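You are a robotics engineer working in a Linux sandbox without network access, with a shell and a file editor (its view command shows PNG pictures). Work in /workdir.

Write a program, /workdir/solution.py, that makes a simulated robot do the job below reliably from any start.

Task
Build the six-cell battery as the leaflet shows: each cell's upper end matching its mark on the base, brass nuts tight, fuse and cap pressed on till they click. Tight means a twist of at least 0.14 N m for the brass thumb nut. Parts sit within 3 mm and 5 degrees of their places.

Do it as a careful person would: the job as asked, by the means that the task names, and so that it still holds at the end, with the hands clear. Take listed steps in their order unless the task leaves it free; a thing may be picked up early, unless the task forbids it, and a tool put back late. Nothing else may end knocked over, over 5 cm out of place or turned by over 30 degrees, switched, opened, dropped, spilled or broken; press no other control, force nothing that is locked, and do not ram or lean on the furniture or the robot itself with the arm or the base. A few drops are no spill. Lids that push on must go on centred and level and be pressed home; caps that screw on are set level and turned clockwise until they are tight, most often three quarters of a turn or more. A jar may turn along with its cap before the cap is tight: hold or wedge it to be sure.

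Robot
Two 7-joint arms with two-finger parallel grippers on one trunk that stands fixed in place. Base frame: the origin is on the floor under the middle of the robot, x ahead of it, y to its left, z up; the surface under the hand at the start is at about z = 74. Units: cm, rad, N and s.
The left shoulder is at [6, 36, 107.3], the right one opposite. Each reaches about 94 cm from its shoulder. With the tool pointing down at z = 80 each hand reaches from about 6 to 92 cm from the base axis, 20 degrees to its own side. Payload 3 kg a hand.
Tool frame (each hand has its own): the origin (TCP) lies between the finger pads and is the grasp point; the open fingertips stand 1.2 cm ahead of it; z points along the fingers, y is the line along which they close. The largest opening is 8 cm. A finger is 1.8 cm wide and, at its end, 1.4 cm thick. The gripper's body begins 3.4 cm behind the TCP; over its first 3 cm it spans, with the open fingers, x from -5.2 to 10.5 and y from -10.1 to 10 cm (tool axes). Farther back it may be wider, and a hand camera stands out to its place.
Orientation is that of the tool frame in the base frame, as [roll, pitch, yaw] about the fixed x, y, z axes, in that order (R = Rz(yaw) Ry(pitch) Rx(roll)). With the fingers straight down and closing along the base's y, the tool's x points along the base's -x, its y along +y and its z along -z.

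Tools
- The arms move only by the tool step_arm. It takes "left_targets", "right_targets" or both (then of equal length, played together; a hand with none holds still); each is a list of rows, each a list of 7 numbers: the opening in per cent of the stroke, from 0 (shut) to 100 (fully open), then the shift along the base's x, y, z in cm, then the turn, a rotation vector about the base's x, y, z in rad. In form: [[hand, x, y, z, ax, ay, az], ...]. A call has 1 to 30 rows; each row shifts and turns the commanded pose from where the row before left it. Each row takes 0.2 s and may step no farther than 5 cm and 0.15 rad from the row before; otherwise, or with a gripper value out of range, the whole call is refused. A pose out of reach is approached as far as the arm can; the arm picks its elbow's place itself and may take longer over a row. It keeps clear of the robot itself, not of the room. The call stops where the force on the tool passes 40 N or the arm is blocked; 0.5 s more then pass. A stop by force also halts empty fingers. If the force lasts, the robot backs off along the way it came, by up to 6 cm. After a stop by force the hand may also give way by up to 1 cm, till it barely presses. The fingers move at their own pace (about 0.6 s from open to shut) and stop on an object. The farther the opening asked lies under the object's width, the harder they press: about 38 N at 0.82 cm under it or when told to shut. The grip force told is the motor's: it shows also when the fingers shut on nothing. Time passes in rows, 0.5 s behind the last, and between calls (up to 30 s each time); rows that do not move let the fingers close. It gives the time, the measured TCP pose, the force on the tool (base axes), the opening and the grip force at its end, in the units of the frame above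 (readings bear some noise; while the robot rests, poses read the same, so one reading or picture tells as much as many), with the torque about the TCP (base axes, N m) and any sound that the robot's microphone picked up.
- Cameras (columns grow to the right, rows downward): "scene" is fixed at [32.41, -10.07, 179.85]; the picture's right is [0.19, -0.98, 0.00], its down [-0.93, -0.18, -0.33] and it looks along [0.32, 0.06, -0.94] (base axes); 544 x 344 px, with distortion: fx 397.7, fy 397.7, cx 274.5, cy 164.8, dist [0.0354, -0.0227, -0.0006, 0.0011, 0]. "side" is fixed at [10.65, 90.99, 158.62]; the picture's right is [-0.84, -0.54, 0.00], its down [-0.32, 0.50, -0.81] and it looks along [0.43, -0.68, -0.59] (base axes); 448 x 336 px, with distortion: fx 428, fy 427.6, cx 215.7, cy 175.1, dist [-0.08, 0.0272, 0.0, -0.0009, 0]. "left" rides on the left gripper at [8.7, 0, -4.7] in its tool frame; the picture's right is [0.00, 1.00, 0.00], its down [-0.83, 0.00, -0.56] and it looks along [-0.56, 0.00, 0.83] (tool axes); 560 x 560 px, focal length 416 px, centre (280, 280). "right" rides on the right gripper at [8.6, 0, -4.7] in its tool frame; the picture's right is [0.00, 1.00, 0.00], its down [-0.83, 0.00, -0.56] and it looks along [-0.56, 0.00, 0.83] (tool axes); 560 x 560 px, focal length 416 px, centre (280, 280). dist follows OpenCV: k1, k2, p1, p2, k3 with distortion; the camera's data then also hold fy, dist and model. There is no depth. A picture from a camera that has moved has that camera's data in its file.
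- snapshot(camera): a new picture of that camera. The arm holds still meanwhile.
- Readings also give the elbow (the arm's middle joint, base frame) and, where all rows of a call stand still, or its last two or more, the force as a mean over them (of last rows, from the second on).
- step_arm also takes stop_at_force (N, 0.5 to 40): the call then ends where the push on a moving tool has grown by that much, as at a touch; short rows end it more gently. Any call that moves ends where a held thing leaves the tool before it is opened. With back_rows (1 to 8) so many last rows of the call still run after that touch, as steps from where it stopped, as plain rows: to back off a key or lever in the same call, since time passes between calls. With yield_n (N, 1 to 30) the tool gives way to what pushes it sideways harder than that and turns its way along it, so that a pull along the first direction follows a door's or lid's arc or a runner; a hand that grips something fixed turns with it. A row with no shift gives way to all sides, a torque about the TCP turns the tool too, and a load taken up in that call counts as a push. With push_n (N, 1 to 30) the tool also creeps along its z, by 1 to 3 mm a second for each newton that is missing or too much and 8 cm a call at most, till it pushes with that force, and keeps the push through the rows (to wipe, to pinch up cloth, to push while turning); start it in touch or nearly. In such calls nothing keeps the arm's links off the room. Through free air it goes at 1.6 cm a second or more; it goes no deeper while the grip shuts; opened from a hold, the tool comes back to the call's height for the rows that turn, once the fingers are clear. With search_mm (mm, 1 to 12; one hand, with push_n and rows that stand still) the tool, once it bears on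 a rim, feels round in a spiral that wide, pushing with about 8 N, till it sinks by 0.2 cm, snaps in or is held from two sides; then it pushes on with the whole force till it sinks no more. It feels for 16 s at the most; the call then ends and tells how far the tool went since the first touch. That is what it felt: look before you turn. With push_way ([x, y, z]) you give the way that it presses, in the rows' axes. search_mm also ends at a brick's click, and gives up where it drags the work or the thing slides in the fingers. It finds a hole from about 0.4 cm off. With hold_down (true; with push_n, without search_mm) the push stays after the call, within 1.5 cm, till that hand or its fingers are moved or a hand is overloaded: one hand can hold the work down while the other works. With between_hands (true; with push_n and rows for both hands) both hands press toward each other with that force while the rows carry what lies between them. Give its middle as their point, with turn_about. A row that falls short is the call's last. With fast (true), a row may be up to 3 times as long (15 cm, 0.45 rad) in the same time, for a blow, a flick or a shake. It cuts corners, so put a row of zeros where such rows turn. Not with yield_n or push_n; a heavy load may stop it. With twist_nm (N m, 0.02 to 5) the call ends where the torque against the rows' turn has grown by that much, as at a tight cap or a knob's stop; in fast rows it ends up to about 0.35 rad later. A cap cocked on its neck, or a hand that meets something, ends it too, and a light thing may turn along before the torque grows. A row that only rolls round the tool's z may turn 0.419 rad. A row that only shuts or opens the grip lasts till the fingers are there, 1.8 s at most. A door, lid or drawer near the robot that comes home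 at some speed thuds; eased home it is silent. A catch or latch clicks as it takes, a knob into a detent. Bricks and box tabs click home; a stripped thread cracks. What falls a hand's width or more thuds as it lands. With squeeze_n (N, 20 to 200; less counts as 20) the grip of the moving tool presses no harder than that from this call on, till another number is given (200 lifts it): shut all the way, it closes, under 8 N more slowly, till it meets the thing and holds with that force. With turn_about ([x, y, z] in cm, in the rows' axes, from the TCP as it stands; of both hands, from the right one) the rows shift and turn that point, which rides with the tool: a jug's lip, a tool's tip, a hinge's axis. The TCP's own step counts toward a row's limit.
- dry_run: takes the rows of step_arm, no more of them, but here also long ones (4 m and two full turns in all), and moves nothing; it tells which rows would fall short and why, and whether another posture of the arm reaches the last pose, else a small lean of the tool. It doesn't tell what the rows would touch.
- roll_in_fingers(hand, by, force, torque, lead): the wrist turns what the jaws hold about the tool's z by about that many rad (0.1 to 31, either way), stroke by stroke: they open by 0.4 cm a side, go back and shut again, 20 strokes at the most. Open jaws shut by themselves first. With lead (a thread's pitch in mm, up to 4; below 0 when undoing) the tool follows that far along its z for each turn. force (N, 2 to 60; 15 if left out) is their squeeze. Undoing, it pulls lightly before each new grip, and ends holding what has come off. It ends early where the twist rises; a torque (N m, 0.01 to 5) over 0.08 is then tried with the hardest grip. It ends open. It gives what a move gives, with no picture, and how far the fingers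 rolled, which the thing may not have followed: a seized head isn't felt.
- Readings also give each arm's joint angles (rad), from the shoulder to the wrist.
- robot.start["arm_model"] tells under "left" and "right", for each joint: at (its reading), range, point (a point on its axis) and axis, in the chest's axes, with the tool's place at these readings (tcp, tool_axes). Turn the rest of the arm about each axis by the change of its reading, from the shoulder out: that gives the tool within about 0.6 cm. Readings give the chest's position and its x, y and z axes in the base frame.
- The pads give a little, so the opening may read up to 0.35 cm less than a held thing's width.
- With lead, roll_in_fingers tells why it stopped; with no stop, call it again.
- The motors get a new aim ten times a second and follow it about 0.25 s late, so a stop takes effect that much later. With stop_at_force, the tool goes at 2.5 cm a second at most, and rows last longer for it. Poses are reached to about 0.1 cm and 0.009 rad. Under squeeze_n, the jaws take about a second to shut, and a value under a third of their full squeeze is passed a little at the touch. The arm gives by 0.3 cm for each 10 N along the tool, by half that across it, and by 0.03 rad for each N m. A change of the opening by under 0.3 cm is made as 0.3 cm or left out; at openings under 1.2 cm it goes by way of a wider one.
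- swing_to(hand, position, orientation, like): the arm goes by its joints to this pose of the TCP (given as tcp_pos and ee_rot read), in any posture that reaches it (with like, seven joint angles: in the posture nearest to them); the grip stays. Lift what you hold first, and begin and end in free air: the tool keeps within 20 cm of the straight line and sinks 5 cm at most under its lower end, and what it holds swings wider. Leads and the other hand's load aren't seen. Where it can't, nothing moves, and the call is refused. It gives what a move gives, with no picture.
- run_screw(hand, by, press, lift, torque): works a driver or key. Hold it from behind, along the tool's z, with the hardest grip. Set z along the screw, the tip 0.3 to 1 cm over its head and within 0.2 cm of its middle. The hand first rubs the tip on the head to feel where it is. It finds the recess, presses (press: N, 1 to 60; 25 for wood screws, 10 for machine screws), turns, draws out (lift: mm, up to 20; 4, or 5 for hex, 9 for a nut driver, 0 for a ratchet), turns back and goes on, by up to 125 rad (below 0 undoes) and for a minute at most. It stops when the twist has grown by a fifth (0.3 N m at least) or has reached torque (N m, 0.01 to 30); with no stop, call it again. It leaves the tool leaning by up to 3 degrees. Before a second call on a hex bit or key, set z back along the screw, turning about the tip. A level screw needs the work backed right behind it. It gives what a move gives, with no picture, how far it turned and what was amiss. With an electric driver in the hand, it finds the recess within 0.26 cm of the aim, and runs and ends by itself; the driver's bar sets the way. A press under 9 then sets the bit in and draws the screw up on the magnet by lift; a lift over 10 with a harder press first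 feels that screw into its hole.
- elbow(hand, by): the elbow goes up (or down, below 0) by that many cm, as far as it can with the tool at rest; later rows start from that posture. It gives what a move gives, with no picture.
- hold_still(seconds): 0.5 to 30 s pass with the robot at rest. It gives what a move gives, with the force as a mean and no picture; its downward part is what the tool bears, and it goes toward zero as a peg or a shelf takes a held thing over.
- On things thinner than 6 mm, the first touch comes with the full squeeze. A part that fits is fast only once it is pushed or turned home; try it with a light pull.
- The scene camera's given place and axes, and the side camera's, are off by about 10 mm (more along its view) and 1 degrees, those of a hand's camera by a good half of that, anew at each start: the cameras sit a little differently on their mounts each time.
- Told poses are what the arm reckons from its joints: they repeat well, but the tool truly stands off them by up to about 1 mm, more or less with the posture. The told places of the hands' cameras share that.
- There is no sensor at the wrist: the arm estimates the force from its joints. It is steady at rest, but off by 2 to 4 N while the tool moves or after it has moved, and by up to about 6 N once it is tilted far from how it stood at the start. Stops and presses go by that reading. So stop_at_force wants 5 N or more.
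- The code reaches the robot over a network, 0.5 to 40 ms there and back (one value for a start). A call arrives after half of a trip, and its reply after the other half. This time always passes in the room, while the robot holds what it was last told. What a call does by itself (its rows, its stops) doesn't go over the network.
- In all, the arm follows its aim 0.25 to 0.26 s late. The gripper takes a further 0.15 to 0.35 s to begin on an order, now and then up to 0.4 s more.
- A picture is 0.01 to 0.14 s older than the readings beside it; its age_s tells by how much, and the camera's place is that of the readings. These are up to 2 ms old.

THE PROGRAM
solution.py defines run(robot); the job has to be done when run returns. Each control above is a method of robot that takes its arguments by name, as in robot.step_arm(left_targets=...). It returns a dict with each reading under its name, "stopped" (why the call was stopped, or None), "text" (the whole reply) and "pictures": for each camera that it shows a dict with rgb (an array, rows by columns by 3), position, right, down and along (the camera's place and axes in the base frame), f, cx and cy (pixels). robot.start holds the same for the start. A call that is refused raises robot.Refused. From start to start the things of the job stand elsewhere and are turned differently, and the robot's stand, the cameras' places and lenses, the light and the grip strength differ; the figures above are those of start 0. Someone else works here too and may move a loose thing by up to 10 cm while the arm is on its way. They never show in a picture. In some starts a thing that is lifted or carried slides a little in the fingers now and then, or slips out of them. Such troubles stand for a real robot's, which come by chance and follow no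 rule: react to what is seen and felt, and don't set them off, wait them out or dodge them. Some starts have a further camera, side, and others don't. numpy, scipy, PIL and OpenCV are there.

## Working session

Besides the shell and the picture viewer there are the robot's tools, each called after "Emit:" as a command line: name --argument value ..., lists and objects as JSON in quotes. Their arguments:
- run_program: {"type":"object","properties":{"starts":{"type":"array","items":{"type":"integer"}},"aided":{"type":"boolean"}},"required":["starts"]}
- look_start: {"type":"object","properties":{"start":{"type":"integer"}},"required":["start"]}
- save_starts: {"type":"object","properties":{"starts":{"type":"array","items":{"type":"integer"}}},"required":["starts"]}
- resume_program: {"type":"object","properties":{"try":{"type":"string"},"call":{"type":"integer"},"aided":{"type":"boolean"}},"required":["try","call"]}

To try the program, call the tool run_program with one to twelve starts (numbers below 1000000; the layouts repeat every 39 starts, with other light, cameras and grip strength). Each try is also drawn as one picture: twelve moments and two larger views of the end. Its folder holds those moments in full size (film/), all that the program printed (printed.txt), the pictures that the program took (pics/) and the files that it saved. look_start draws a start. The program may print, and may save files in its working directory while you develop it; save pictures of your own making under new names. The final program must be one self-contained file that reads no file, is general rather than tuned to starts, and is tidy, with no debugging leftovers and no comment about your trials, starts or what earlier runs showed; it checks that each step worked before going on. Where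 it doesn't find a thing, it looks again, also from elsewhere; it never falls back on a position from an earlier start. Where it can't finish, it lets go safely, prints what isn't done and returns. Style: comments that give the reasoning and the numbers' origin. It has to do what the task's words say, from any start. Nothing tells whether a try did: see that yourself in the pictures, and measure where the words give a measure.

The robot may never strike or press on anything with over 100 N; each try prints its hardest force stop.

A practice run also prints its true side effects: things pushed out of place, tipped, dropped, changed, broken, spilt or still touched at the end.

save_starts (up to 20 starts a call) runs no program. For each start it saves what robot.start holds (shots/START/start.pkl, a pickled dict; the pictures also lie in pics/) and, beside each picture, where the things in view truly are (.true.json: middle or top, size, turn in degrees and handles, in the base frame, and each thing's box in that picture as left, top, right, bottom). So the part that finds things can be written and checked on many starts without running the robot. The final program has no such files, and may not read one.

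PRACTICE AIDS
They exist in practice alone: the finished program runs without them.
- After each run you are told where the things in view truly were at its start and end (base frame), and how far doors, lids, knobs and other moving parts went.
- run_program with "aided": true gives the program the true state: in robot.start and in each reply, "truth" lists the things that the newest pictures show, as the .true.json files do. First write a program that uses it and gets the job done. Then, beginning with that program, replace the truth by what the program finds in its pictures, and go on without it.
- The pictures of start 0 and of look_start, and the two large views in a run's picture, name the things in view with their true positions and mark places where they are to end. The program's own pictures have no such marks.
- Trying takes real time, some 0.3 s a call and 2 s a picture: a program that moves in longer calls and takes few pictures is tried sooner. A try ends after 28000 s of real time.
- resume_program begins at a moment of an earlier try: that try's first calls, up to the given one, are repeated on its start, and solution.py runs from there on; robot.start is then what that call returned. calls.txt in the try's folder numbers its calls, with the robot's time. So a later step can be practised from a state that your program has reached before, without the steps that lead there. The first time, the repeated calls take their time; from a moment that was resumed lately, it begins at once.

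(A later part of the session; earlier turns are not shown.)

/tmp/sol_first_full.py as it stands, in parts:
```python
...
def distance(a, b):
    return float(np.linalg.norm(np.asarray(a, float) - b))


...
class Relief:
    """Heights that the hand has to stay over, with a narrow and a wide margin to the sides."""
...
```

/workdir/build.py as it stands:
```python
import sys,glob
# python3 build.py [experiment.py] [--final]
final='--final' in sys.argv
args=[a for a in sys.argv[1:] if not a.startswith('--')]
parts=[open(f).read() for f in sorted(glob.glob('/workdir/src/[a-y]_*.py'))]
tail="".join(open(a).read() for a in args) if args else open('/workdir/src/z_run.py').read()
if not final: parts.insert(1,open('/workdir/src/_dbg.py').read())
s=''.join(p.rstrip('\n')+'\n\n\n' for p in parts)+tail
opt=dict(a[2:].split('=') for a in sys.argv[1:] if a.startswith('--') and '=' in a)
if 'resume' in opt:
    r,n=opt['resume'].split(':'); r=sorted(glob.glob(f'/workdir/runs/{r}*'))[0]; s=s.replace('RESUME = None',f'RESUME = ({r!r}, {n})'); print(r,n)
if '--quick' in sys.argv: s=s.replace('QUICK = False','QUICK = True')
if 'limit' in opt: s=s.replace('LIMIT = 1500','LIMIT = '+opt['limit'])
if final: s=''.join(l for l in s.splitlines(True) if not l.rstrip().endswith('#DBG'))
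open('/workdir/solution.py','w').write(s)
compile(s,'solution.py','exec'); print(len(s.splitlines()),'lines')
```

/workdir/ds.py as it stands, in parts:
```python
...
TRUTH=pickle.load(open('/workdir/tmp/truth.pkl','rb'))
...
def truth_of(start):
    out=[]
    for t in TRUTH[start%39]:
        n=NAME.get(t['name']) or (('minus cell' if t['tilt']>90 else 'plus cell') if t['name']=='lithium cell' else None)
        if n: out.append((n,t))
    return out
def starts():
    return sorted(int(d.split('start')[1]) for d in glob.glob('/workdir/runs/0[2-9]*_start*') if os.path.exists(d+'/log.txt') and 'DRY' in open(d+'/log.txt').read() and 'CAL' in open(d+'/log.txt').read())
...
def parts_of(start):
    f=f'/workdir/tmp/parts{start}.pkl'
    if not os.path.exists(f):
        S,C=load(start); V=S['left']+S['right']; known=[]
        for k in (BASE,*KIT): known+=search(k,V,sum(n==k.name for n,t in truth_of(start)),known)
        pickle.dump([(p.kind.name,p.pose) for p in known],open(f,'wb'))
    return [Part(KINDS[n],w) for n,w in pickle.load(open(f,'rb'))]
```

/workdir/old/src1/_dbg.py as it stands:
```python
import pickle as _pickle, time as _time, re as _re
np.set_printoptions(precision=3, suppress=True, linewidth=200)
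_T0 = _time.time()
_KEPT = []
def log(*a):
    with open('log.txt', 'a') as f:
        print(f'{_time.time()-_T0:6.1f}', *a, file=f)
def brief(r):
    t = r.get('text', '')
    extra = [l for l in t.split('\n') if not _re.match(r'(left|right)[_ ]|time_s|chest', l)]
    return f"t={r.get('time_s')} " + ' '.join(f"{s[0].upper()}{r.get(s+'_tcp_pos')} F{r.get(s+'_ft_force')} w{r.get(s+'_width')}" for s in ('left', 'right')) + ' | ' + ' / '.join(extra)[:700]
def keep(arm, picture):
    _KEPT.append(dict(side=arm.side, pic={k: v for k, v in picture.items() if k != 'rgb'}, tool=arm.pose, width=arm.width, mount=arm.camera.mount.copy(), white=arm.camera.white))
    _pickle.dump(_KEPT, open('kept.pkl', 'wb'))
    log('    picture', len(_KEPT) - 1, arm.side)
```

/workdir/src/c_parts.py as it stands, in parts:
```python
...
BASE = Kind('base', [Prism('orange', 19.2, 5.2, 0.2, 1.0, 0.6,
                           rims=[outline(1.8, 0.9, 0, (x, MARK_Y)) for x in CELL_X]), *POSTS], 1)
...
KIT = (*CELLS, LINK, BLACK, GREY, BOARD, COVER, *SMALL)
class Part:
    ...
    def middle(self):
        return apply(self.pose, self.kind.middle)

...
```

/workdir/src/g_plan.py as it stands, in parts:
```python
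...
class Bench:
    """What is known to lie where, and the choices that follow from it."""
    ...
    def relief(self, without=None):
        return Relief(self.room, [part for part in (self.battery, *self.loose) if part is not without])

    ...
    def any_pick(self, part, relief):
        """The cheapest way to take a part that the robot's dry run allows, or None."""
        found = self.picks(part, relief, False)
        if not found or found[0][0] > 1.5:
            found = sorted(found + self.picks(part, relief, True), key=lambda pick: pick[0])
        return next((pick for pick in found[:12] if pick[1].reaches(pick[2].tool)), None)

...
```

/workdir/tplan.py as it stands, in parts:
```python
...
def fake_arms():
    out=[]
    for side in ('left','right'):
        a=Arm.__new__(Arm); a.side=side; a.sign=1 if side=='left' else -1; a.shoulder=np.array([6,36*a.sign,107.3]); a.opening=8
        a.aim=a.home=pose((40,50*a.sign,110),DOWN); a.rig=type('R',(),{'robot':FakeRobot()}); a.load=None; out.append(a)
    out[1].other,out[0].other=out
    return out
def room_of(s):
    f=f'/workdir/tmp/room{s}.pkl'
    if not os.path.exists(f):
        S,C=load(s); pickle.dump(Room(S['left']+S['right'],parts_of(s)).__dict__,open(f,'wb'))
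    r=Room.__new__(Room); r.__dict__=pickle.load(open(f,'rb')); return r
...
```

```bash
cd /workdir && cat ds.py | head -60; cat src/e_room.py; ls shots | tr '\n' ' '
```

```text
from dev import *
TRUTH=pickle.load(open('/workdir/tmp/truth.pkl','rb'))
NAME={'battery base':'base','link strip':'link strip','black cell holder':'black holder','grey cell holder':'grey holder','contact board':'contact board','battery cover':'cover','brass thumb nut':'nut','purple fuse':'fuse','red socket cap':'cap'}
def truth_of(start):
    out=[]
    for t in TRUTH[start%39]:
        n=NAME.get(t['name']) or (('minus cell' if t['tilt']>90 else 'plus cell') if t['name']=='lithium cell' else None)
        if n: out.append((n,t))
    return out
def starts():
    return sorted(int(d.split('start')[1]) for d in glob.glob('/workdir/runs/0[2-9]*_start*') if os.path.exists(d+'/log.txt') and 'DRY' in open(d+'/log.txt').read() and 'CAL' in open(d+'/log.txt').read())
MOUNTS=pickle.load(open('/workdir/tmp/mounts.pkl','rb'))
def load(start,cal=True):
    d=[d for d in sorted(glob.glob(f'/workdir/runs/0[2-9]*_start{start}')) if 'CAL' in open(d+'/log.txt').read()][0]
    V=kept(os.path.basename(d))
    by={s:[v for v in V if v.side==s] for s in ('left','right')}
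    for s,v in by.items():
        v[0].camera.white=table_colour([x.rgb for x in v[:9]])
        if cal and (start,s) in MOUNTS: v[0].camera.mount=MOUNTS[start,s]
    return {s:v[:9] for s,v in by.items()},{s:v[9:] for s,v in by.items()}

KINDS={k.name:k for k in (BASE,*KIT)}
def parts_of(start):
    f=f'/workdir/tmp/parts{start}.pkl'
    if not os.path.exists(f):
        S,C=load(start); V=S['left']+S['right']; known=[]
        for k in (BASE,*KIT): known+=search(k,V,sum(n==k.name for n,t in truth_of(start)),known)
        pickle.dump([(p.kind.name,p.pose) for p in known],open(f,'wb'))
    return [Part(KINDS[n],w) for n,w in pickle.load(open(f,'rb'))]
# ---------------------------------------------------------------------------
# What else stands on the bench
# ---------------------------------------------------------------------------

# The leaflets lean back by 30 degrees and reach some 26 cm over the table.
LEAFLET_WAY, LEAFLET_TOP = np.array([np.sin(30 * DEG), 0, np.cos(30 * DEG)]), 26


def disc(radius):
    return cv2.getStructuringElement(cv2.MORPH_ELLIPSE, (2 * round(radius / MAP_STEP) + 1,) * 2)


def map_cells(points):
    cells = np.rint((points[..., :2] - MAP_CORNER) / MAP_STEP).astype(int)
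    return np.clip(cells[..., 0], 0, MAP_SIZE[0] - 1), np.clip(cells[..., 1], 0, MAP_SIZE[1] - 1)


def agreement(views, corners, down, rows):
    """For each place on parallel planes: how many pairs of views agree on a pattern, and see it.

    The cameras stood mostly side by side, so it is the changes along y that tell depth."""
    totals = np.zeros((len(corners), rows, MAP_SIZE[1], 3), np.float32)
    own, counts = np.zeros((2, len(corners), rows, MAP_SIZE[1]), np.float32)
    for view in views:
        image = np.dstack([np.sqrt(cv2.GaussianBlur(view.rgb, (0, 0), 1.2) / view.camera.white), past_hand(view)])
        for k, corner in enumerate(corners):
            layer = on_plane(view, image, corner, down, rows)
            seen = cv2.erode((layer[..., 3] > 0.99).astype(np.float32), np.ones((9, 9)))
            slope = cv2.Sobel(layer[..., :3], -1, 1, 0, scale=1 / 8)
            energy = np.einsum('ijk,ijk->ij', slope, slope)
            # The small term keeps the grain on plain surfaces from counting as a pattern.
            gain = seen / np.sqrt(cv2.blur(energy, (7, 7)) + 2e-4)
            totals[k] += slope * gain[..., None]
            own[k] += energy * gain ** 2
            counts[k] += seen
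    pairs = np.einsum('hijk,hijk->hij', totals, totals) - own
    return np.array([cv2.blur(layer, (7, 7)) for layer in pairs]), counts * (counts - 1)


def leaflet_heights(views):
    """The leaflets' feet stand in one line; there is a gap only where it is seen to be blank."""
    feet = np.arange(70, 110, 0.5)
    corners = [np.r_[x, MAP_CORNER[1], TABLE] + 2 * LEAFLET_WAY for x in feet]
    agreeing, seeing = (cv2.blur(pairs.mean(1), (3, 1)) for pairs in agreement(views, corners, LEAFLET_WAY, 60))
    columns = np.arange(MAP_SIZE[1])
    lines = [np.clip(np.rint(k + skew * (columns / MAP_SIZE[1] - 0.5)), 0, len(feet) - 1).astype(int)
             for k in range(len(feet)) for skew in range(-30, 31, 2)]
    line = max(lines, key=lambda line: np.sum(agreeing[line, columns] / (seeing[line, columns] + 6)))
    blank = agreeing[line, columns] < 0.42 * (seeing[line, columns] - 2)
    # A blank under 8 cm wide lies between two pictures. The window of 7 cells has narrowed the others.
    gaps = cv2.dilate(cv2.erode(blank[None].astype(np.uint8), np.ones((1, 27))), np.ones((1, 31)))
    return np.clip((MAP_XY[..., 0] - feet[line]) * LEAFLET_WAY[2] / LEAFLET_WAY[0], 0, LEAFLET_TOP) * (1 - gaps)


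class Room:
    """Maps of heights over the table without the kit: the leaflets, and the low clutter.

    The clutter's map is only good to a centimetre or so: it guides choices, but rules none out."""

    def __init__(self, views, parts):
        self.leaflets = leaflet_heights(views)
        heights = np.arange(0, 7, 0.4)
        corners = [np.r_[MAP_CORNER, TABLE + height] for height in heights]
        agreeing, seeing = agreement(views, corners, EX, MAP_SIZE[0])
        scores = agreeing / np.maximum(seeing, 6)
        clutter = np.where(scores.max(0) > 0.45, heights[scores.argmax(0)], 0).astype(np.float32)
        clutter = np.maximum(cv2.medianBlur(clutter, 5), 0.6 * (paint_maps(views, 'wood', [0.6])[0] > 0.5))
        bare = paint_maps(views, 'table', [0])[0] > 0.55
        for part in parts:
            under = np.full(MAP_SIZE, 99, np.float32)
            np.minimum.at(under, map_cells(part.points), part.points[:, 2] - TABLE)
            clutter = np.minimum(clutter, cv2.erode(under, disc(1.8)))
            if tilt_of(part.pose) < 2 * DEG and part.pose[2, 3] < TABLE + 0.3:
                bare |= cv2.erode(under, disc(1.2)) < 99
        self.clutter = clutter.astype(np.float32)
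        # The floor may look like the table, which is 59 cm deep up to the leaflets' feet.
        depth = MAP_XY[self.leaflets > 0][:, 0].min() - MAP_XY[..., 0]
        bare &= (self.clutter < 0.5) & (depth > 0) & (depth < 54)
        self.bare = cv2.morphologyEx(bare.astype(np.uint8), cv2.MORPH_CLOSE, disc(0.6)) > 0


class Relief:
    """Heights that the hand has to stay over, with a narrow and a wide margin to the sides."""

    def __init__(self, room, parts):
        heights = room.leaflets.astype(np.float32)
        for part in parts:
            points = part.points
            np.maximum.at(heights, map_cells(points), points[:, 2] - TABLE)
        self.narrow, self.wide = cv2.dilate(heights, disc(0.3)), cv2.dilate(heights, disc(1.2))
        self.clutter = room.clutter


def headroom(heights, points):
    """By how much the lowest of the points stays over a map of heights."""
    return float(np.min(points[:, 2] - TABLE - heights[map_cells(points)]))
0 1 10 11 12 13 14 15 16 17 18 19 2 20 21 22 23 24 25 26 27 28 29 3 30 31 32 33 34 35 36 37 38 39 4 5 6 7 8 9 
```

```bash
cd /workdir && cat > tmp/far.py <<'EOF'
from ds import *
print([ (t['name'],t.get('centre'),t.get('size')) for t in TRUTH[11] if 'leaf' in t['name'] or 'sheet' in t['name']], set(t['name'] for s in range(39) for t in TRUTH[s]))
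for s in range(39):
    o=[]
    for n,t in truth_of(s):
        c=np.array(t['centre']); d=min(distance(c[:2],(6,36)),distance(c[:2],(6,-36)))
        if d>80 or (t['tilt'] not in (0,180) and 8<t['tilt']<172): o.append(f"{n[:5]}({c[0]:.0f},{c[1]:.0f})d{d:.0f}"+(f"t{t['tilt']}" if 8<t['tilt']<172 else ''))
    if o: print(s,' '.join(o))
EOF
PYTHONPATH=$PYTHONPATH:/workdir python3 tmp/far.py; ls -d runs/*start50
```

```text
[] {'battery base', 'brass thumb nut', 'red socket cap', 'purple fuse', 'contact board', 'lithium cell', 'link strip', 'battery cover', 'grey cell holder', 'black cell holder'}
0 conta(85,19)d81t36 minus(85,-22)d80 minus(90,-17)d86 plus (88,-38)d82 fuse(84,3)d85t90
1 conta(79,10)d77t9 nut(88,-31)d83 fuse(51,-13)d50t90
2 grey (51,23)d47t18 fuse(70,10)d70t90
3 fuse(56,12)d56t90
4 fuse(84,18)d80t90
5 plus (82,3)d83 fuse(60,3)d63t90
6 plus (82,-1)d84 plus (88,-17)d84 fuse(47,-12)d47t80 cap(92,-22)d87
7 grey (39,32)d34t33 fuse(50,-8)d52t93
8 fuse(52,5)d55t90
9 fuse(83,-34)d77t90
10 fuse(78,-4)d79t90
11 plus (93,-25)d88 plus (86,-24)d81 fuse(80,-8)d80t90
12 fuse(50,9)d52t90
13 link (61,47)d56t15 grey (49,32)d43t20 minus(84,-2)d85 fuse(60,6)d62t90 cap(90,-17)d86
14 fuse(51,-7)d54t96
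15 fuse(45,27)d40t90 cap(59,-17)d57t20
16 fuse(36,-20)d34t90
17 conta(86,37)d80 plus (85,22)d81 minus(82,-7)d81 minus(87,-2)d88 fuse(45,-3)d51t90
18 conta(82,9)d80 plus (81,-3)d82 nut(64,-28)d58t13 fuse(50,-14)d49t90
19 fuse(68,1)d71t90
20 conta(88,27)d82 minus(86,-9)d85 fuse(54,-26)d50t90
21 grey (49,8)d51t13 fuse(44,-9)d47t90
22 fuse(42,-23)d39t90
23 fuse(50,-15)d48t109
24 plus (88,-16)d85 nut(56,-3)d60t44 fuse(63,13)d62t90
25 grey (46,29)d41t16 fuse(41,-8)d45t90
26 grey (49,27)d44t15 conta(79,27)d74t32 fuse(68,-36)d62t90
27 fuse(42,7)d46t90
28 nut(80,2)d81 fuse(66,-30)d60t90 cap(82,-8)d81
29 fuse(39,-12)d41t90
30 plus (82,-11)d80 nut(84,3)d85 fuse(51,-4)d55t90
31 plus (80,4)d80 fuse(55,-2)d60t90
32 nut(58,-29)d52t21 fuse(44,-18)d43t90
33 cover(54,27)d49t14 fuse(46,-17)d44t90
34 fuse(65,22)d60t90
35 conta(86,17)d82 nut(83,-1)d85 fuse(54,-16)d52t90 cap(92,-34)d86
36 fuse(79,-6)d79t90
37 conta(79,27)d74t25 fuse(72,-39)d66t90
38 black(51,16)d49t26 fuse(66,6)d67t90
runs/021_start50
runs/038_start50
```

```bash
cd /workdir && cat > tmp/picks.py <<'EOF'
from why import *
import ds,tplan
for s in [int(a) for a in sys.argv[1:]] or ds.starts():
    try: P=ds.parts_of(s); R=tplan.room_of(s)
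    except Exception as e: print(s,'skip',e); continue
    b=Bench(fake_arms()); b.room=R
    K={k.name:k for k in (BASE,*KIT)}; P=[Part(K[p.kind.name],p.pose) for p in P]
    b.battery,b.loose=P[0],P[1:]; o=[]
    for p in b.loose:
        k=b.any_pick(p,b.relief(p)); tag=''
        if not k: k=b.any_pick(p,Relief(R,[b.battery])); tag='B'
        if not k or k[0]>3 or tag: o.append(f"{p.kind.name[:5]}{p.middle[:2].round()} "+(f"{k[0]:.1f}{tag}" if k else 'NONE'))
    print(s,' '.join(o),flush=True)
EOF
PYTHONPATH=$PYTHONPATH:/workdir python3 tmp/picks.py 39 40 41 42 43 44 45 46 47 48 49 50 51 52
```

```text
39 
40 nut[ 89. -31.] 3.2
41 
42 
43 fuse[83. 17.] 3.5
44 
45 cap[ 92. -22.] 5.9
46 
47 
48 fuse[ 84. -34.] 6.2
49 cap[ 74. -15.] 3.1
50 plus [ 93. -25.] 7.6
51 
52 link [61. 47.] 3.5
```

```bash
cd /workdir && python3 build.py --quick --limit=4200
```

```text
2255 lines
```

Emit:
run_program --starts '[78,84,89,91,95,96,98,102,104,106,108,113]' --aided true

```text
start 78: the program ran to its end; ended at 1719 s after 1373 calls; force stops 0; side effects: none; picture: runs/039_start78/film.png
truly, at the start (base frame, cm): battery base middle [73.3, -0.9, 79.4], turned -91.0 degrees; link strip middle [57.4, -5.9, 74.3], turned -9.0 degrees; black cell holder middle [76.1, 21.7, 76.0], turned -91.0 degrees; grey cell holder middle [51.8, 17.7, 75.0], turned 26.0 degrees; contact board middle [85.0, 18.9, 75.6], turned 88.0 degrees; battery cover middle [70.1, 21.8, 75.9], turned -91.0 degrees; lithium cell middle [52.9, -26.4, 77.5], turned -140.0 degrees; lithium cell middle [85.1, -22.5, 78.1], turned -89.0 degrees; lithium cell middle [79.6, -30.8, 77.5], turned -11.0 degrees; lithium cell middle [90.3, -17.2, 78.1], turned -89.0 degrees;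 lithium cell middle [87.5, -37.8, 77.5], turned 35.0 degrees; lithium cell middle [85.2, -27.7, 78.1], turned -89.0 degrees; brass thumb nut middle [60.7, -19.7, 74.6], turned -132.0 degrees; brass thumb nut middle [60.4, 2.8, 74.6], turned 81.0 degrees; purple fuse middle [83.9, 3.1, 74.4], turned 160.0 degrees; red socket cap middle [64.2, 5.3, 74.8], turned 99.0 degrees
truly, at the end (base frame, cm): battery base middle [73.6, -1.0, 79.4], turned -92.0 degrees; link strip middle [73.6, -0.9, 75.3], turned -92.0 degrees; black cell holder middle [73.6, -0.9, 76.2], turned -92.0 degrees; grey cell holder middle [73.6, -0.9, 82.2], turned 88.0 degrees; contact board middle [73.6, -1.0, 83.8], turned -92.0 degrees; battery cover middle [73.6, -1.0, 83.5], turned -92.0 degrees; lithium cell middle [73.9, 5.0, 79.1], turned -126.0 degrees; lithium cell middle [73.6, -2.2, 79.1], turned -46.0 degrees; lithium cell middle [73.7, 0.3, 79.1], turned 32.0 degrees; lithium cell middle [73.5, -6.9, 79.1], turned 180.0 degrees; lithium cell middle [73.5, -4.5, 79.1], turned 163.0 degrees; lithium cell middle [73.8, 2.6, 79.1], turned -45.0 degrees; brass thumb nut middle [73.8, 7.2, 85.0], turned 98.0 degrees; brass thumb nut middle [73.3, -9.2, 85.0], turned -66.0 degrees; purple fuse middle [77.8, -1.9, 74.4], turned 88.0 degrees; red socket cap middle [64.2, 5.3, 74.8], turned 99.0 degrees
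Stopped because the fuse was not found. Not done: fuse, cap.

start 84: the program ran to its end; ended at 1325 s after 1098 calls; force stops 0; side effects: none; picture: runs/039_start84/film.png
truly, at the start (base frame, cm): battery base middle [72.1, 3.2, 79.4], turned -118.0 degrees; link strip middle [62.3, 27.2, 75.7], turned -91.0 degrees; black cell holder middle [69.2, 24.0, 75.8], turned -89.0 degrees; grey cell holder middle [46.4, 26.0, 74.6], turned -79.0 degrees; contact board middle [80.3, 26.8, 76.4], turned -91.0 degrees; battery cover middle [53.1, 8.3, 74.5], turned -31.0 degrees; lithium cell middle [62.4, -0.8, 77.5], turned 93.0 degrees; lithium cell middle [71.6, -16.8, 78.1], turned -84.0 degrees; lithium cell middle [81.8, -0.9, 77.5], turned 67.0 degrees; lithium cell middle [76.3, -11.2, 78.1], turned -84.0 degrees; lithium cell middle [87.8, -17.1, 77.5], turned -163.0 degrees; lithium cell middle [72.1, -22.0, 78.1], turned -84.0 degrees; brass thumb nut middle [58.1, -22.9, 74.6], turned -147.0 degrees; brass thumb nut middle [85.1, -27.0, 74.6], turned -143.0 degrees; purple fuse middle [46.8, -12.5, 74.8], turned 39.0 degrees; red socket cap middle [92.1, -21.8, 74.8], turned -8.0 degrees
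truly, at the end (base frame, cm): battery base middle [67.9, 4.3, 79.4], turned -58.0 degrees; link strip middle [67.9, 4.3, 75.3], turned -57.0 degrees; black cell holder middle [67.9, 4.3, 76.2], turned -58.0 degrees; grey cell holder middle [67.9, 4.3, 82.2], turned -58.0 degrees; contact board middle [67.9, 4.3, 83.8], turned -58.0 degrees; battery cover middle [67.9, 4.3, 83.5], turned -57.0 degrees; lithium cell middle [64.7, 9.4, 79.1], turned 111.0 degrees; lithium cell middle [68.6, 3.3, 79.1], turned -23.0 degrees; lithium cell middle [67.3, 5.3, 79.1], turned 42.0 degrees; lithium cell middle [71.1, -0.7, 79.1], turned -23.0 degrees; lithium cell middle [69.9, 1.3, 79.1], turned -42.0 degrees; lithium cell middle [66.0, 7.4, 79.1], turned -23.0 degrees; brass thumb nut middle [72.3, -2.6, 85.0], turned 75.0 degrees; brass thumb nut middle [63.5, 11.2, 85.0], turned 154.0 degrees; purple fuse middle [46.8, -12.5, 74.8], turned 39.0 degrees; red socket cap middle [92.1, -21.8, 74.8], turned -8.0 degrees
Stopped because the fuse was not found. Not done: fuse, cap.

start 89: the program ran to its end; ended at 903 s after 842 calls; force stops 0; side effects: none; picture: runs/039_start89/film.png
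truly, at the start (base frame, cm): battery base middle [39.9, 14.5, 79.4], turned -89.0 degrees; link strip middle [57.2, 3.9, 74.3], turned 167.0 degrees; black cell holder middle [75.7, 22.8, 75.7], turned -83.0 degrees; grey cell holder middle [57.7, 19.7, 76.0], turned -88.0 degrees; contact board middle [66.6, 24.1, 76.2], turned 87.0 degrees; battery cover middle [62.2, -4.8, 74.5], turned 12.0 degrees; lithium cell middle [93.2, -25.1, 77.5], turned -95.0 degrees; lithium cell middle [71.3, -19.0, 78.1], turned -92.0 degrees; lithium cell middle [55.2, -32.1, 77.5], turned 83.0 degrees; lithium cell middle [76.7, -14.0, 78.1], turned -92.0 degrees; lithium cell middle [85.9, -24.3, 77.5], turned 158.0 degrees; lithium cell middle [71.2, -24.2, 78.1], turned -92.0 degrees; brass thumb nut middle [44.8, -8.2, 74.6], turned 130.0 degrees; brass thumb nut middle [82.9, -32.6, 74.6], turned -161.0 degrees; purple fuse middle [80.5, -7.9, 74.4], turned 93.0 degrees; red socket cap middle [74.2, 4.6, 74.8], turned -24.0 degrees
truly, at the end (base frame, cm): battery base middle [39.8, 14.7, 79.4], turned -88.0 degrees; link strip middle [39.8, 14.8, 75.3], turned 92.0 degrees; black cell holder middle [39.8, 14.8, 76.2], turned -88.0 degrees; grey cell holder middle [39.8, 14.8, 82.2], turned -88.0 degrees; contact board middle [39.8, 14.7, 83.8], turned -88.0 degrees; battery cover middle [39.8, 14.7, 83.5], turned -88.0 degrees; lithium cell middle [39.9, 11.2, 79.1], turned -25.0 degrees; lithium cell middle [40.0, 8.8, 79.1], turned -56.0 degrees; lithium cell middle [39.6, 20.8, 79.1], turned 129.0 degrees; lithium cell middle [39.8, 13.6, 79.1], turned -60.0 degrees; lithium cell middle [39.8, 16.0, 79.1], turned 83.0 degrees; lithium cell middle [39.7, 18.4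, 79.1], turned -59.0 degrees; brass thumb nut middle [40.0, 6.6, 85.0], turned -13.0 degrees; brass thumb nut middle [39.5, 22.9, 85.0], turned 141.0 degrees; purple fuse middle [39.9, 11.5, 84.9], turned -88.0 degrees; red socket cap middle [39.7, 18.7, 84.9], turned 91.0 degrees
The battery is built.

start 91: the program ran to its end; ended at 840 s after 651 calls; force stops 0; side effects: none; picture: runs/039_start91/film.png
truly, at the start (base frame, cm): battery base middle [73.9, 14.2, 79.4], turned -95.0 degrees; link strip middle [61.2, 47.4, 74.7], turned -3.0 degrees; black cell holder middle [74.2, 36.1, 76.0], turned -93.0 degrees; grey cell holder middle [49.2, 31.7, 75.5], turned 157.0 degrees; contact board middle [80.2, 35.8, 76.4], turned -93.0 degrees; battery cover middle [48.7, 13.7, 74.5], turned -129.0 degrees; lithium cell middle [80.9, 10.4, 77.5], turned -148.0 degrees; lithium cell middle [78.2, -6.2, 78.1], turned -104.0 degrees; lithium cell middle [52.1, 0.0, 77.5], turned -15.0 degrees; lithium cell middle [84.5, -2.4, 78.1], turned -104.0 degrees; lithium cell middle [60.2, -17.3, 77.5], turned 116.0 degrees; lithium cell middle [76.9, -11.2, 78.1], turned -104.0 degrees; brass thumb nut middle [64.1, -12.4, 75.2], turned 92.0 degrees; brass thumb nut middle [76.2, -22.8, 74.6], turned -83.0 degrees; purple fuse middle [60.2, 6.1, 74.4], turned 100.0 degrees; red socket cap middle [89.9, -16.8, 74.8], turned 96.0 degrees
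truly, at the end (base frame, cm): battery base middle [52.1, -14.0, 79.4], turned -124.0 degrees; link strip middle [61.4, 48.7, 74.3], turned 2.0 degrees; black cell holder middle [74.3, 36.1, 76.0], turned -94.0 degrees; grey cell holder middle [49.2, 31.7, 75.4], turned 157.0 degrees; contact board middle [80.3, 35.7, 76.4], turned -94.0 degrees; battery cover middle [48.7, 13.7, 74.5], turned -129.0 degrees; lithium cell middle [80.9, 10.4, 77.5], turned -148.0 degrees; lithium cell middle [78.2, -6.2, 78.1], turned -104.0 degrees; lithium cell middle [52.1, 0.0, 77.5], turned -15.0 degrees; lithium cell middle [84.5, -2.4, 78.1], turned -104.0 degrees; lithium cell middle [60.2, -17.3, 77.5], turned 116.0 degrees; lithium cell middle [76.9, -11.2, 78.1], turned -104.0 degrees; brass thumb nut middle [64.1, -12.4, 75.2], turned 92.0 degrees; brass thumb nut middle [76.2, -22.8, 74.6], turned -83.0 degrees; purple fuse middle [60.2, 6.1, 74.4], turned 100.0 degrees; red socket cap middle [89.9, -16.8, 74.8], turned 96.0 degrees
Stopped because the fingers did not get hold of the link strip. Not done: link strip, black holder, plus cell, minus cell, plus cell, minus cell, plus cell, minus cell, grey holder, contact board, cover, nut, nut, fuse, cap, tightening the nuts.

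start 95: the program ran to its end; ended at 915 s after 870 calls; force stops 0; side effects: none; picture: runs/039_start95/film.png
truly, at the start (base frame, cm): battery base middle [71.4, 16.3, 79.4], turned 89.0 degrees; link strip middle [53.1, 38.9, 74.3], turned 84.0 degrees; black cell holder middle [80.2, 37.2, 76.0], turned -90.0 degrees; grey cell holder middle [46.7, 22.8, 74.6], turned -19.0 degrees; contact board middle [86.2, 37.2, 76.4], turned -90.0 degrees; battery cover middle [74.2, 37.2, 75.9], turned -90.0 degrees; lithium cell middle [85.4, 21.7, 77.5], turned -129.0 degrees; lithium cell middle [82.0, -6.8, 78.1], turned -93.0 degrees; lithium cell middle [63.9, 19.0, 77.5], turned -4.0 degrees; lithium cell middle [87.4, -1.9, 78.1], turned -93.0 degrees; lithium cell middle [83.9, -20.7, 77.5], turned -65.0 degrees; lithium cell middle [81.7, -12.0, 78.1], turned -93.0 degrees; brass thumb nut middle [80.0, 17.9, 74.6], turned -82.0 degrees; brass thumb nut middle [53.3, 8.8, 74.6], turned 63.0 degrees; purple fuse middle [45.3, -3.0, 74.4], turned 105.0 degrees; red socket cap middle [58.3, 13.0, 74.8], turned -143.0 degrees
truly, at the end (base frame, cm): battery base middle [56.0, -8.1, 79.4], turned 90.0 degrees; link strip middle [56.0, -8.1, 75.3], turned -89.0 degrees; black cell holder middle [56.0, -8.2, 76.2], turned -90.0 degrees; grey cell holder middle [56.0, -8.1, 82.2], turned -90.0 degrees; contact board middle [56.0, -8.1, 83.8], turned 90.0 degrees; battery cover middle [56.0, -8.1, 83.5], turned 90.0 degrees; lithium cell middle [56.0, -4.6, 79.1], turned 172.0 degrees; lithium cell middle [56.0, -7.0, 79.1], turned -138.0 degrees; lithium cell middle [56.0, -14.1, 79.1], turned -34.0 degrees; lithium cell middle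 [56.0, -2.2, 79.1], turned -47.0 degrees; lithium cell middle [56.0, -9.4, 79.1], turned -34.0 degrees; lithium cell middle [56.0, -11.8, 79.1], turned -62.0 degrees; brass thumb nut middle [56.0, -16.3, 85.0], turned 101.0 degrees; brass thumb nut middle [55.9, 0.1, 85.0], turned -93.0 degrees; purple fuse middle [56.0, -4.9, 84.9], turned 90.0 degrees; red socket cap middle [56.0, -12.1, 84.9], turned 92.0 degrees
The battery is built.

start 96: the program ran to its end; ended at 891 s after 861 calls; force stops 0; side effects: none; picture: runs/039_start96/film.png
truly, at the start (base frame, cm): battery base middle [61.1, -3.3, 79.4], turned -29.0 degrees; link strip middle [63.3, 22.3, 75.7], turned -89.0 degrees; black cell holder middle [75.3, 22.5, 76.0], turned -89.0 degrees; grey cell holder middle [46.8, 14.2, 74.9], turned 164.0 degrees; contact board middle [81.7, 9.2, 75.9], turned 93.0 degrees; battery cover middle [69.3, 22.4, 75.9], turned -89.0 degrees; lithium cell middle [76.5, 5.9, 77.5], turned -109.0 degrees; lithium cell middle [74.7, -22.7, 78.1], turned -95.0 degrees; lithium cell middle [80.8, -2.8, 77.5], turned -31.0 degrees; lithium cell middle [80.3, -18.0, 78.1], turned -95.0 degrees; lithium cell middle [76.7, -34.6, 77.5], turned 61.0 degrees; lithium cell middle [74.2, -27.9, 78.1], turned -95.0 degrees; brass thumb nut middle [75.6, -6.0, 74.6], turned 138.0 degrees; brass thumb nut middle [63.5, -28.1, 74.7], turned -120.0 degrees; purple fuse middle [49.6, -13.9, 74.4], turned 119.0 degrees; red socket cap middle [55.3, 7.0, 74.8], turned 116.0 degrees
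truly, at the end (base frame, cm): battery base middle [61.2, -3.4, 79.4], turned -30.0 degrees; link strip middle [61.2, -3.4, 75.3], turned -30.0 degrees; black cell holder middle [61.1, -3.4, 76.2], turned -30.0 degrees; grey cell holder middle [61.2, -3.4, 82.2], turned 150.0 degrees; contact board middle [61.2, -3.4, 83.8], turned -30.0 degrees; battery cover middle [61.2, -3.4, 83.5], turned -30.0 degrees; lithium cell middle [56.0, -0.5, 79.1], turned -64.0 degrees; lithium cell middle [62.2, -4.0, 79.1], turned -5.0 degrees; lithium cell middle [64.3, -5.3, 79.1], turned 71.0 degrees; lithium cell middle [66.4, -6.3, 79.1], turned 5.0 degrees; lithium cell middle [60.1, -2.8, 79.1], turned 165.0 degrees; lithium cell middle [58.0, -1.6, 79.1], turned 9.0 degrees; brass thumb nut middle [68.3, -7.5, 85.0], turned 14.0 degrees; brass thumb nut middle [54.0, 0.7, 85.0], turned 85.0 degrees; purple fuse middle [64.0, -5.0, 84.9], turned 150.0 degrees; red socket cap middle [57.7, -1.4, 84.9], turned 150.0 degrees
The battery is built.

start 98: the program ran to its end; ended at 1428 s after 1295 calls; force stops 0; side effects: none; picture: runs/039_start98/film.png
truly, at the start (base frame, cm): battery base middle [68.5, 4.9, 79.4], turned -94.0 degrees; link strip middle [55.9, 26.2, 75.0], turned 43.0 degrees; black cell holder middle [68.8, 31.5, 75.9], turned 83.0 degrees; grey cell holder middle [52.7, 14.1, 74.6], turned -20.0 degrees; contact board middle [87.5, 27.3, 76.4], turned -86.0 degrees; battery cover middle [75.5, 26.5, 75.9], turned -86.0 degrees; lithium cell middle [54.1, 6.1, 77.5], turned -121.0 degrees; lithium cell middle [81.4, -14.0, 78.1], turned -89.0 degrees; lithium cell middle [58.6, -4.3, 77.5], turned -169.0 degrees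; lithium cell middle [86.4, -8.7, 78.1], turned -89.0 degrees; lithium cell middle [82.1, -28.1, 77.5], turned -108.0 degrees; lithium cell middle [81.5, -19.2, 78.1], turned -89.0 degrees; brass thumb nut middle [81.2, 10.0, 74.6], turned 15.0 degrees; brass thumb nut middle [75.1, -19.3, 74.6], turned -9.0 degrees; purple fuse middle [54.5, -25.9, 74.4], turned 21.0 degrees; red socket cap middle [62.1, 7.3, 74.8], turned 169.0 degrees
truly, at the end (base frame, cm): battery base middle [69.0, 4.8, 79.4], turned -96.0 degrees; link strip middle [69.0, 4.8, 75.3], turned 84.0 degrees; black cell holder middle [69.1, 4.8, 76.2], turned -96.0 degrees; grey cell holder middle [69.1, 4.8, 82.2], turned -96.0 degrees; contact board middle [69.0, 4.7, 83.8], turned -96.0 degrees; battery cover middle [69.0, 4.7, 83.5], turned -96.0 degrees; lithium cell middle [69.7, 10.7, 79.1], turned -146.0 degrees; lithium cell middle [68.4, -1.2, 79.1], turned -64.0 degrees; lithium cell middle [69.2, 6.0, 79.1], turned -152.0 degrees; lithium cell middle [69.0, 3.6, 79.1], turned -20.0 degrees; lithium cell middle [68.7, 1.2, 79.1], turned -69.0 degrees; lithium cell middle [69.5, 8.3, 79.1], turned -64.0 degrees; brass thumb nut middle [69.9, 12.9, 85.0], turned 151.0 degrees; brass thumb nut middle [68.2, -3.4, 85.0], turned -123.0 degrees; purple fuse middle [68.7, 1.6, 85.0], turned 84.0 degrees; red socket cap middle [69.4, 8.7, 84.9], turned -96.0 degrees
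The battery is built.

start 102: the program ran to its end; ended at 859 s after 802 calls; force stops 0; side effects: none; picture: runs/039_start102/film.png
truly, at the start (base frame, cm): battery base middle [69.8, 3.8, 79.4], turned 172.0 degrees; link strip middle [63.2, 32.2, 75.7], turned -90.0 degrees; black cell holder middle [72.3, 32.2, 76.0], turned 62.0 degrees; grey cell holder middle [44.4, 28.6, 74.6], turned -102.0 degrees; contact board middle [81.2, 32.2, 76.4], turned -90.0 degrees; battery cover middle [44.2, 11.4, 74.5], turned -9.0 degrees; lithium cell middle [72.3, 15.8, 77.5], turned -47.0 degrees; lithium cell middle [74.8, -14.9, 78.1], turned -87.0 degrees; lithium cell middle [88.4, -16.2, 77.5], turned -3.0 degrees; lithium cell middle [79.8, -9.4, 78.1], turned -87.0 degrees; lithium cell middle [67.7, -15.8, 77.5], turned -14.0 degrees; lithium cell middle [75.1, -20.1, 78.1], turned -87.0 degrees; brass thumb nut middle [56.8, 12.9, 74.6], turned 4.0 degrees; brass thumb nut middle [56.1, -2.8, 74.9], turned 85.0 degrees; purple fuse middle [63.2, 13.4, 74.4], turned -131.0 degrees; red socket cap middle [56.0, 3.8, 74.8], turned 88.0 degrees
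truly, at the end (base frame, cm): battery base middle [68.3, -0.1, 79.4], turned -99.0 degrees; link strip middle [68.3, -0.1, 75.3], turned -99.0 degrees; black cell holder middle [68.4, 0.0, 76.2], turned 81.0 degrees; grey cell holder middle [68.4, -0.1, 82.2], turned -99.0 degrees; contact board middle [68.3, -0.1, 83.8], turned -99.0 degrees; battery cover middle [68.3, -0.1, 83.5], turned -99.0 degrees; lithium cell middle [68.6, 1.1, 79.1], turned -87.0 degrees; lithium cell middle [68.2, -1.2, 79.1], turned -82.0 degrees; lithium cell middle [67.8, -3.6, 79.1], turned -103.0 degrees; lithium cell middle [67.4, -5.9, 79.1], turned -66.0 degrees; lithium cell middle [69.3, 5.9, 79.1], turned 6.0 degrees; lithium cell middle [68.9, 3.5, 79.1], turned -66.0 degrees; brass thumb nut middle [67.0, -8.2, 85.1], turned 16.0 degrees; brass thumb nut middle [69.6, 8.0, 85.0], turned -19.0 degrees; purple fuse middle [67.8, -3.2, 84.9], turned 81.0 degrees; red socket cap middle [69.0, 3.9, 84.9], turned 81.0 degrees
The battery is built.

start 104: the program ran to its end; ended at 850 s after 804 calls; force stops 0; side effects: none; picture: runs/039_start104/film.png
truly, at the start (base frame, cm): battery base middle [39.3, -7.4, 79.4], turned -71.0 degrees; link strip middle [58.2, 22.2, 75.7], turned -90.0 degrees; black cell holder middle [66.0, 1.1, 74.6], turned -82.0 degrees; grey cell holder middle [49.2, 26.7, 74.9], turned 90.0 degrees; contact board middle [79.2, 27.2, 75.6], turned -93.0 degrees; battery cover middle [64.2, 22.2, 75.9], turned -90.0 degrees; lithium cell middle [48.2, -15.2, 77.5], turned -124.0 degrees; lithium cell middle [68.8, -20.5, 78.1], turned -95.0 degrees; lithium cell middle [76.2, -7.1, 77.5], turned 47.0 degrees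; lithium cell middle [74.4, -15.7, 78.1], turned -95.0 degrees; lithium cell middle [56.3, -0.8, 77.5], turned 92.0 degrees; lithium cell middle [68.4, -25.7, 78.1], turned -95.0 degrees; brass thumb nut middle [71.7, -4.1, 74.6], turned -97.0 degrees; brass thumb nut middle [49.8, 9.8, 74.6], turned 6.0 degrees; purple fuse middle [67.7, -35.6, 74.4], turned 145.0 degrees; red socket cap middle [74.5, 2.3, 74.8], turned 54.0 degrees
truly, at the end (base frame, cm): battery base middle [39.3, -7.3, 79.4], turned -71.0 degrees; link strip middle [39.3, -7.4, 75.3], turned -71.0 degrees; black cell holder middle [39.3, -7.3, 76.2], turned -71.0 degrees; grey cell holder middle [39.3, -7.3, 82.2], turned 110.0 degrees; contact board middle [39.3, -7.3, 83.8], turned -71.0 degrees; battery cover middle [39.3, -7.3, 83.5], turned -71.0 degrees; lithium cell middle [40.5, -10.6, 79.1], turned -60.0 degrees; lithium cell middle [38.0, -3.9, 79.1], turned -45.0 degrees; lithium cell middle [38.8, -6.2, 79.1], turned 111.0 degrees; lithium cell middle [39.6, -8.4, 79.1], turned -46.0 degrees; lithium cell middle [37.2, -1.6, 79.1], turned 126.0 degrees; lithium cell middle [41.3, -13.0, 79.1], turned -45.0 degrees; brass thumb nut middle [36.6, 0.4, 85.0], turned 138.0 degrees; brass thumb nut middle [42.0, -15.1, 85.0], turned -172.0 degrees; purple fuse middle [40.4, -10.4, 84.9], turned 109.0 degrees; red socket cap middle [38.0, -3.6, 84.9], turned 109.0 degrees
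The battery is built.

start 106: the program ran to its end; ended at 933 s after 872 calls; force stops 0; side effects: none; picture: runs/039_start106/film.png
truly, at the start (base frame, cm): battery base middle [69.0, -5.1, 79.4], turned -92.0 degrees; link strip middle [52.1, -3.9, 74.3], turned -57.0 degrees; black cell holder middle [75.2, 17.2, 76.0], turned -90.0 degrees; grey cell holder middle [45.7, 15.9, 74.6], turned 81.0 degrees; contact board middle [81.2, 17.2, 76.4], turned -90.0 degrees; battery cover middle [69.2, 17.2, 75.9], turned -90.0 degrees; lithium cell middle [82.1, -16.6, 77.5], turned -154.0 degrees; lithium cell middle [72.0, -28.3, 78.1], turned -90.0 degrees; lithium cell middle [85.7, -30.5, 77.5], turned 74.0 degrees; lithium cell middle [77.2, -23.1, 78.1], turned -90.0 degrees; lithium cell middle [76.9, -12.5, 77.5], turned 68.0 degrees; lithium cell middle [72.0, -33.5, 78.1], turned -90.0 degrees; brass thumb nut middle [79.7, 1.8, 74.6], turned -173.0 degrees; brass thumb nut middle [47.2, -19.7, 74.6], turned -21.0 degrees; purple fuse middle [65.8, -29.5, 75.0], turned -179.0 degrees; red socket cap middle [81.7, -8.5, 74.8], turned -165.0 degrees
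truly, at the end (base frame, cm): battery base middle [69.2, -5.1, 79.4], turned -93.0 degrees; link strip middle [69.2, -5.2, 75.3], turned -93.0 degrees; black cell holder middle [69.2, -5.1, 76.2], turned -93.0 degrees; grey cell holder middle [69.2, -5.1, 82.2], turned 87.0 degrees; contact board middle [69.2, -5.1, 83.8], turned -93.0 degrees; battery cover middle [69.2, -5.1, 83.5], turned -93.0 degrees; lithium cell middle [69.3, -3.9, 79.1], turned -98.0 degrees; lithium cell middle [69.0, -11.1, 79.1], turned -49.0 degrees; lithium cell middle [69.1, -8.8, 79.1], turned 145.0 degrees; lithium cell middle [69.2, -6.3, 79.1], turned -63.0 degrees; lithium cell middle [69.5, 0.9, 79.1], turned 95.0 degrees; lithium cell middle [69.4, -1.5, 79.1], turned -48.0 degrees; brass thumb nut middle [69.6, 3.1, 85.0], turned 126.0 degrees; brass thumb nut middle [68.8, -13.3, 85.0], turned -164.0 degrees; purple fuse middle [56.1, 0.2, 74.4], turned -32.0 degrees; red socket cap middle [81.7, -8.5, 74.8], turned -165.0 degrees
Stopped because the moves led nowhere. Not done: fuse, cap.

start 108: the program ran to its end; ended at 766 s after 711 calls; force stops 0; side effects: none; picture: runs/039_start108/film.png
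truly, at the start (base frame, cm): battery base middle [46.6, 9.7, 79.4], turned 55.0 degrees; link strip middle [75.1, 10.2, 74.3], turned 53.0 degrees; black cell holder middle [75.2, 32.2, 76.0], turned -90.0 degrees; grey cell holder middle [51.8, 37.5, 75.0], turned 125.0 degrees; contact board middle [81.2, 32.2, 76.4], turned -90.0 degrees; battery cover middle [69.2, 32.2, 75.9], turned -90.0 degrees; lithium cell middle [82.4, -11.4, 77.5], turned 162.0 degrees; lithium cell middle [72.9, -10.5, 78.1], turned -90.0 degrees; lithium cell middle [74.1, -26.1, 77.5], turned -73.0 degrees; lithium cell middle [78.1, -5.3, 78.1], turned -90.0 degrees; lithium cell middle [63.8, 12.6, 77.5], turned -139.0 degrees; lithium cell middle [72.9, -15.7, 78.1], turned -90.0 degrees; brass thumb nut middle [48.3, -11.5, 74.6], turned 108.0 degrees; brass thumb nut middle [84.5, 3.0, 74.6], turned -151.0 degrees; purple fuse middle [50.6, -3.7, 74.4], turned 38.0 degrees; red socket cap middle [58.3, -4.1, 75.4], turned 0.0 degrees
truly, at the end (base frame, cm): battery base middle [46.7, 9.8, 79.4], turned 55.0 degrees; link strip middle [46.7, 9.8, 75.3], turned 55.0 degrees; black cell holder middle [46.7, 9.8, 76.2], turned -125.0 degrees; grey cell holder middle [46.7, 9.8, 82.2], turned 55.0 degrees; contact board middle [46.7, 9.7, 83.8], turned 55.0 degrees; battery cover middle [46.7, 9.7, 83.5], turned 55.0 degrees; lithium cell middle [48.7, 12.8, 79.1], turned 7.0 degrees; lithium cell middle [44.6, 6.8, 79.1], turned -94.0 degrees; lithium cell middle [43.3, 4.8, 79.1], turned -78.0 degrees; lithium cell middle [50.1, 14.7, 79.1], turned -110.0 degrees; lithium cell middle [46.0, 8.8, 79.1], turned -173.0 degrees; lithium cell middle [47.3, 10.7, 79.1], turned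 -94.0 degrees; brass thumb nut middle [51.4, 16.5, 85.0], turned -22.0 degrees; brass thumb nut middle [42.0, 3.0, 85.0], turned -43.0 degrees; purple fuse middle [48.5, 12.4, 84.9], turned 55.0 degrees; red socket cap middle [44.4, 6.4, 84.9], turned 55.0 degrees
The battery is built.

start 113: the program ran to its end; ended at 964 s after 961 calls; force stops 0; side effects: none; picture: runs/039_start113/film.png
truly, at the start (base frame, cm): battery base middle [74.0, -5.4, 79.4], turned -86.0 degrees; link strip middle [55.3, 9.8, 74.3], turned -98.0 degrees; black cell holder middle [80.2, 16.9, 76.0], turned -92.0 degrees; grey cell holder middle [62.2, 17.6, 76.0], turned -92.0 degrees; contact board middle [86.2, 16.7, 76.4], turned -92.0 degrees; battery cover middle [71.4, 21.2, 75.7], turned -87.0 degrees; lithium cell middle [51.3, -8.9, 77.5], turned -90.0 degrees; lithium cell middle [78.3, -26.6, 78.1], turned -94.0 degrees; lithium cell middle [83.1, -15.3, 77.5], turned -45.0 degrees; lithium cell middle [83.8, -21.7, 78.1], turned -94.0 degrees; lithium cell middle [63.8, -6.6, 77.5], turned 123.0 degrees; lithium cell middle [78.0, -31.8, 78.1], turned -94.0 degrees; brass thumb nut middle [60.7, -0.2, 74.6], turned 91.0 degrees; brass thumb nut middle [83.4, -0.7, 74.6], turned -37.0 degrees; purple fuse middle [54.0, -15.7, 75.0], turned 124.0 degrees; red socket cap middle [91.8, -34.5, 74.8], turned 107.0 degrees
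truly, at the end (base frame, cm): battery base middle [46.1, 7.8, 79.4], turned -87.0 degrees; link strip middle [46.1, 7.8, 75.3], turned -86.0 degrees; black cell holder middle [46.0, 7.9, 76.2], turned -87.0 degrees; grey cell holder middle [46.0, 7.8, 82.2], turned -87.0 degrees; contact board middle [46.1, 7.8, 83.8], turned -86.0 degrees; battery cover middle [46.1, 7.9, 83.5], turned -86.0 degrees; lithium cell middle [45.6, 13.8, 79.1], turned -73.0 degrees; lithium cell middle [46.1, 6.7, 79.1], turned -46.0 degrees; lithium cell middle [46.3, 4.3, 79.1], turned 18.0 degrees; lithium cell middle [46.4, 1.9, 79.1], turned -60.0 degrees; lithium cell middle [45.9, 9.1, 79.1], turned 142.0 degrees; lithium cell middle [45.8, 11.5, 79.1], turned -45.0 degrees; brass thumb nut middle [46.6, -0.4, 85.0], turned -49.0 degrees; brass thumb nut middle [59.8, 3.8, 74.6], turned 30.0 degrees; purple fuse middle [54.0, -15.7, 75.0], turned 124.0 degrees; red socket cap middle [91.8, -34.5, 74.8], turned 107.0 degrees
Stopped because the moves led nowhere. Not done: nut, fuse, cap, tightening the nuts.
```

```bash
cd /workdir && ./sm 039 | sed -E 's/(\[[^]]*\] )\1+/\1x /g' | cut -c1-700
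```

```text
102 1061.9 vba li bl pl mi pl mi pl mi gr gr' co co nu10.81 nu'10.57 nu vnu nu10.5 fu11.14 fu'11.03 P20* ca10.33 P20*
104 1004.6 li bl pl mi pl mi pl mi gr vco co co nu10.51 nu10.52 vfu fu vfu fu10.94 P20* [cap is no longer where it was] ca10.79 ca'10.34 P20*
106 1159.3 li bl pl mi pl mi pl mi gr co co nu10.55 vnu nu10.5 fu vfu fu vfu fu vfu fu vfu fu vfu fu vfu fu vfu fu vfu fu vfu fu vfu fu vfu fu vfu fu vfu
108 949.1 li bl pl mi pl mi pl mi gr gr' co co nu10.48 vnu nu10.57 fu10.83 P20* ca10.35 P20*
113 1131.9 vba li bl pl mi pl mi pl mi gr co co' co' vco co co nu10.5 vnu nu vnu nu vnu nu vnu nu vnu nu vnu nu vnu nu vnu nu vnu nu vnu nu vnu nu vnu nu vnu
78 1732.2 vfu li bl pl mi pl vmi mi pl [plus cell slipped out of fingers] vpl pl [minus cell slipped out of fingers] mi gr vco [contact board is not where it seem] [contact board was not found] [contact board slipped out of finge] x co co [nut is no longer where it was] nu10.52 nu10.53 fu10.92 [fuse did not stay in its place] [fuse was not found] [there is no way to take fuse] x [fuse was not found]
84 1386.1 vba li bl pl mi pl [plus cell could not be made out in] vpl pl mi pl mi gr co co nu10.6 nu vnu nu10.53 [fuse is not where it seemed to be] [fuse was not found] [fuse is not where it seemed to be] [fuse was not found] [fuse is not where it seemed to be] [fuse was not found] [fuse is not where it seemed to be] [fuse was not found]
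89 1033.3 li bl pl mi pl mi [plus cell slipped out of fingers] vpl pl [minus cell slipped out of fingers] mi gr co co nu10.51 nu10.51 vfu fu10.8 P20* ca10.34 P20*
91 993.3 [base slipped out of fingers] vba [fingers did not get hold of link s] x [fingers met something beside link ] x [fingers did not get hold of link s]
95 1073.1 vba li bl pl mi pl vmi mi pl vmi mi gr gr' gr' co co nu10.5 nu10.55 vfu fu10.85 P20* ca10.83 ca'10.92 ca'10.35 P20*
96 1065.3 li bl pl pl' mi pl mi [plus cell slipped out of fingers] pl mi gr co co' co' co nu10.52 nu vnu nu10.53 vfu vfu vfu fu10.51 P20* ca10.37 P20*
98 1488.6 li bl [plus cell slipped out of fingers] pl mi [plus cell slipped out of fingers] pl [minus cell is not where it seemed ] vmi mi pl [minus cell was not found] mi gr gr' gr' P20 co co' co' vco co co' co nu10.56 vnu nu [nut slipped out of fingers] [nut is no longer where it was] vnu nu vnu nu10.54 vfu fu10.91 P20* ca vca ca10.73 ca'10.74 ca'10.33 P20*
```

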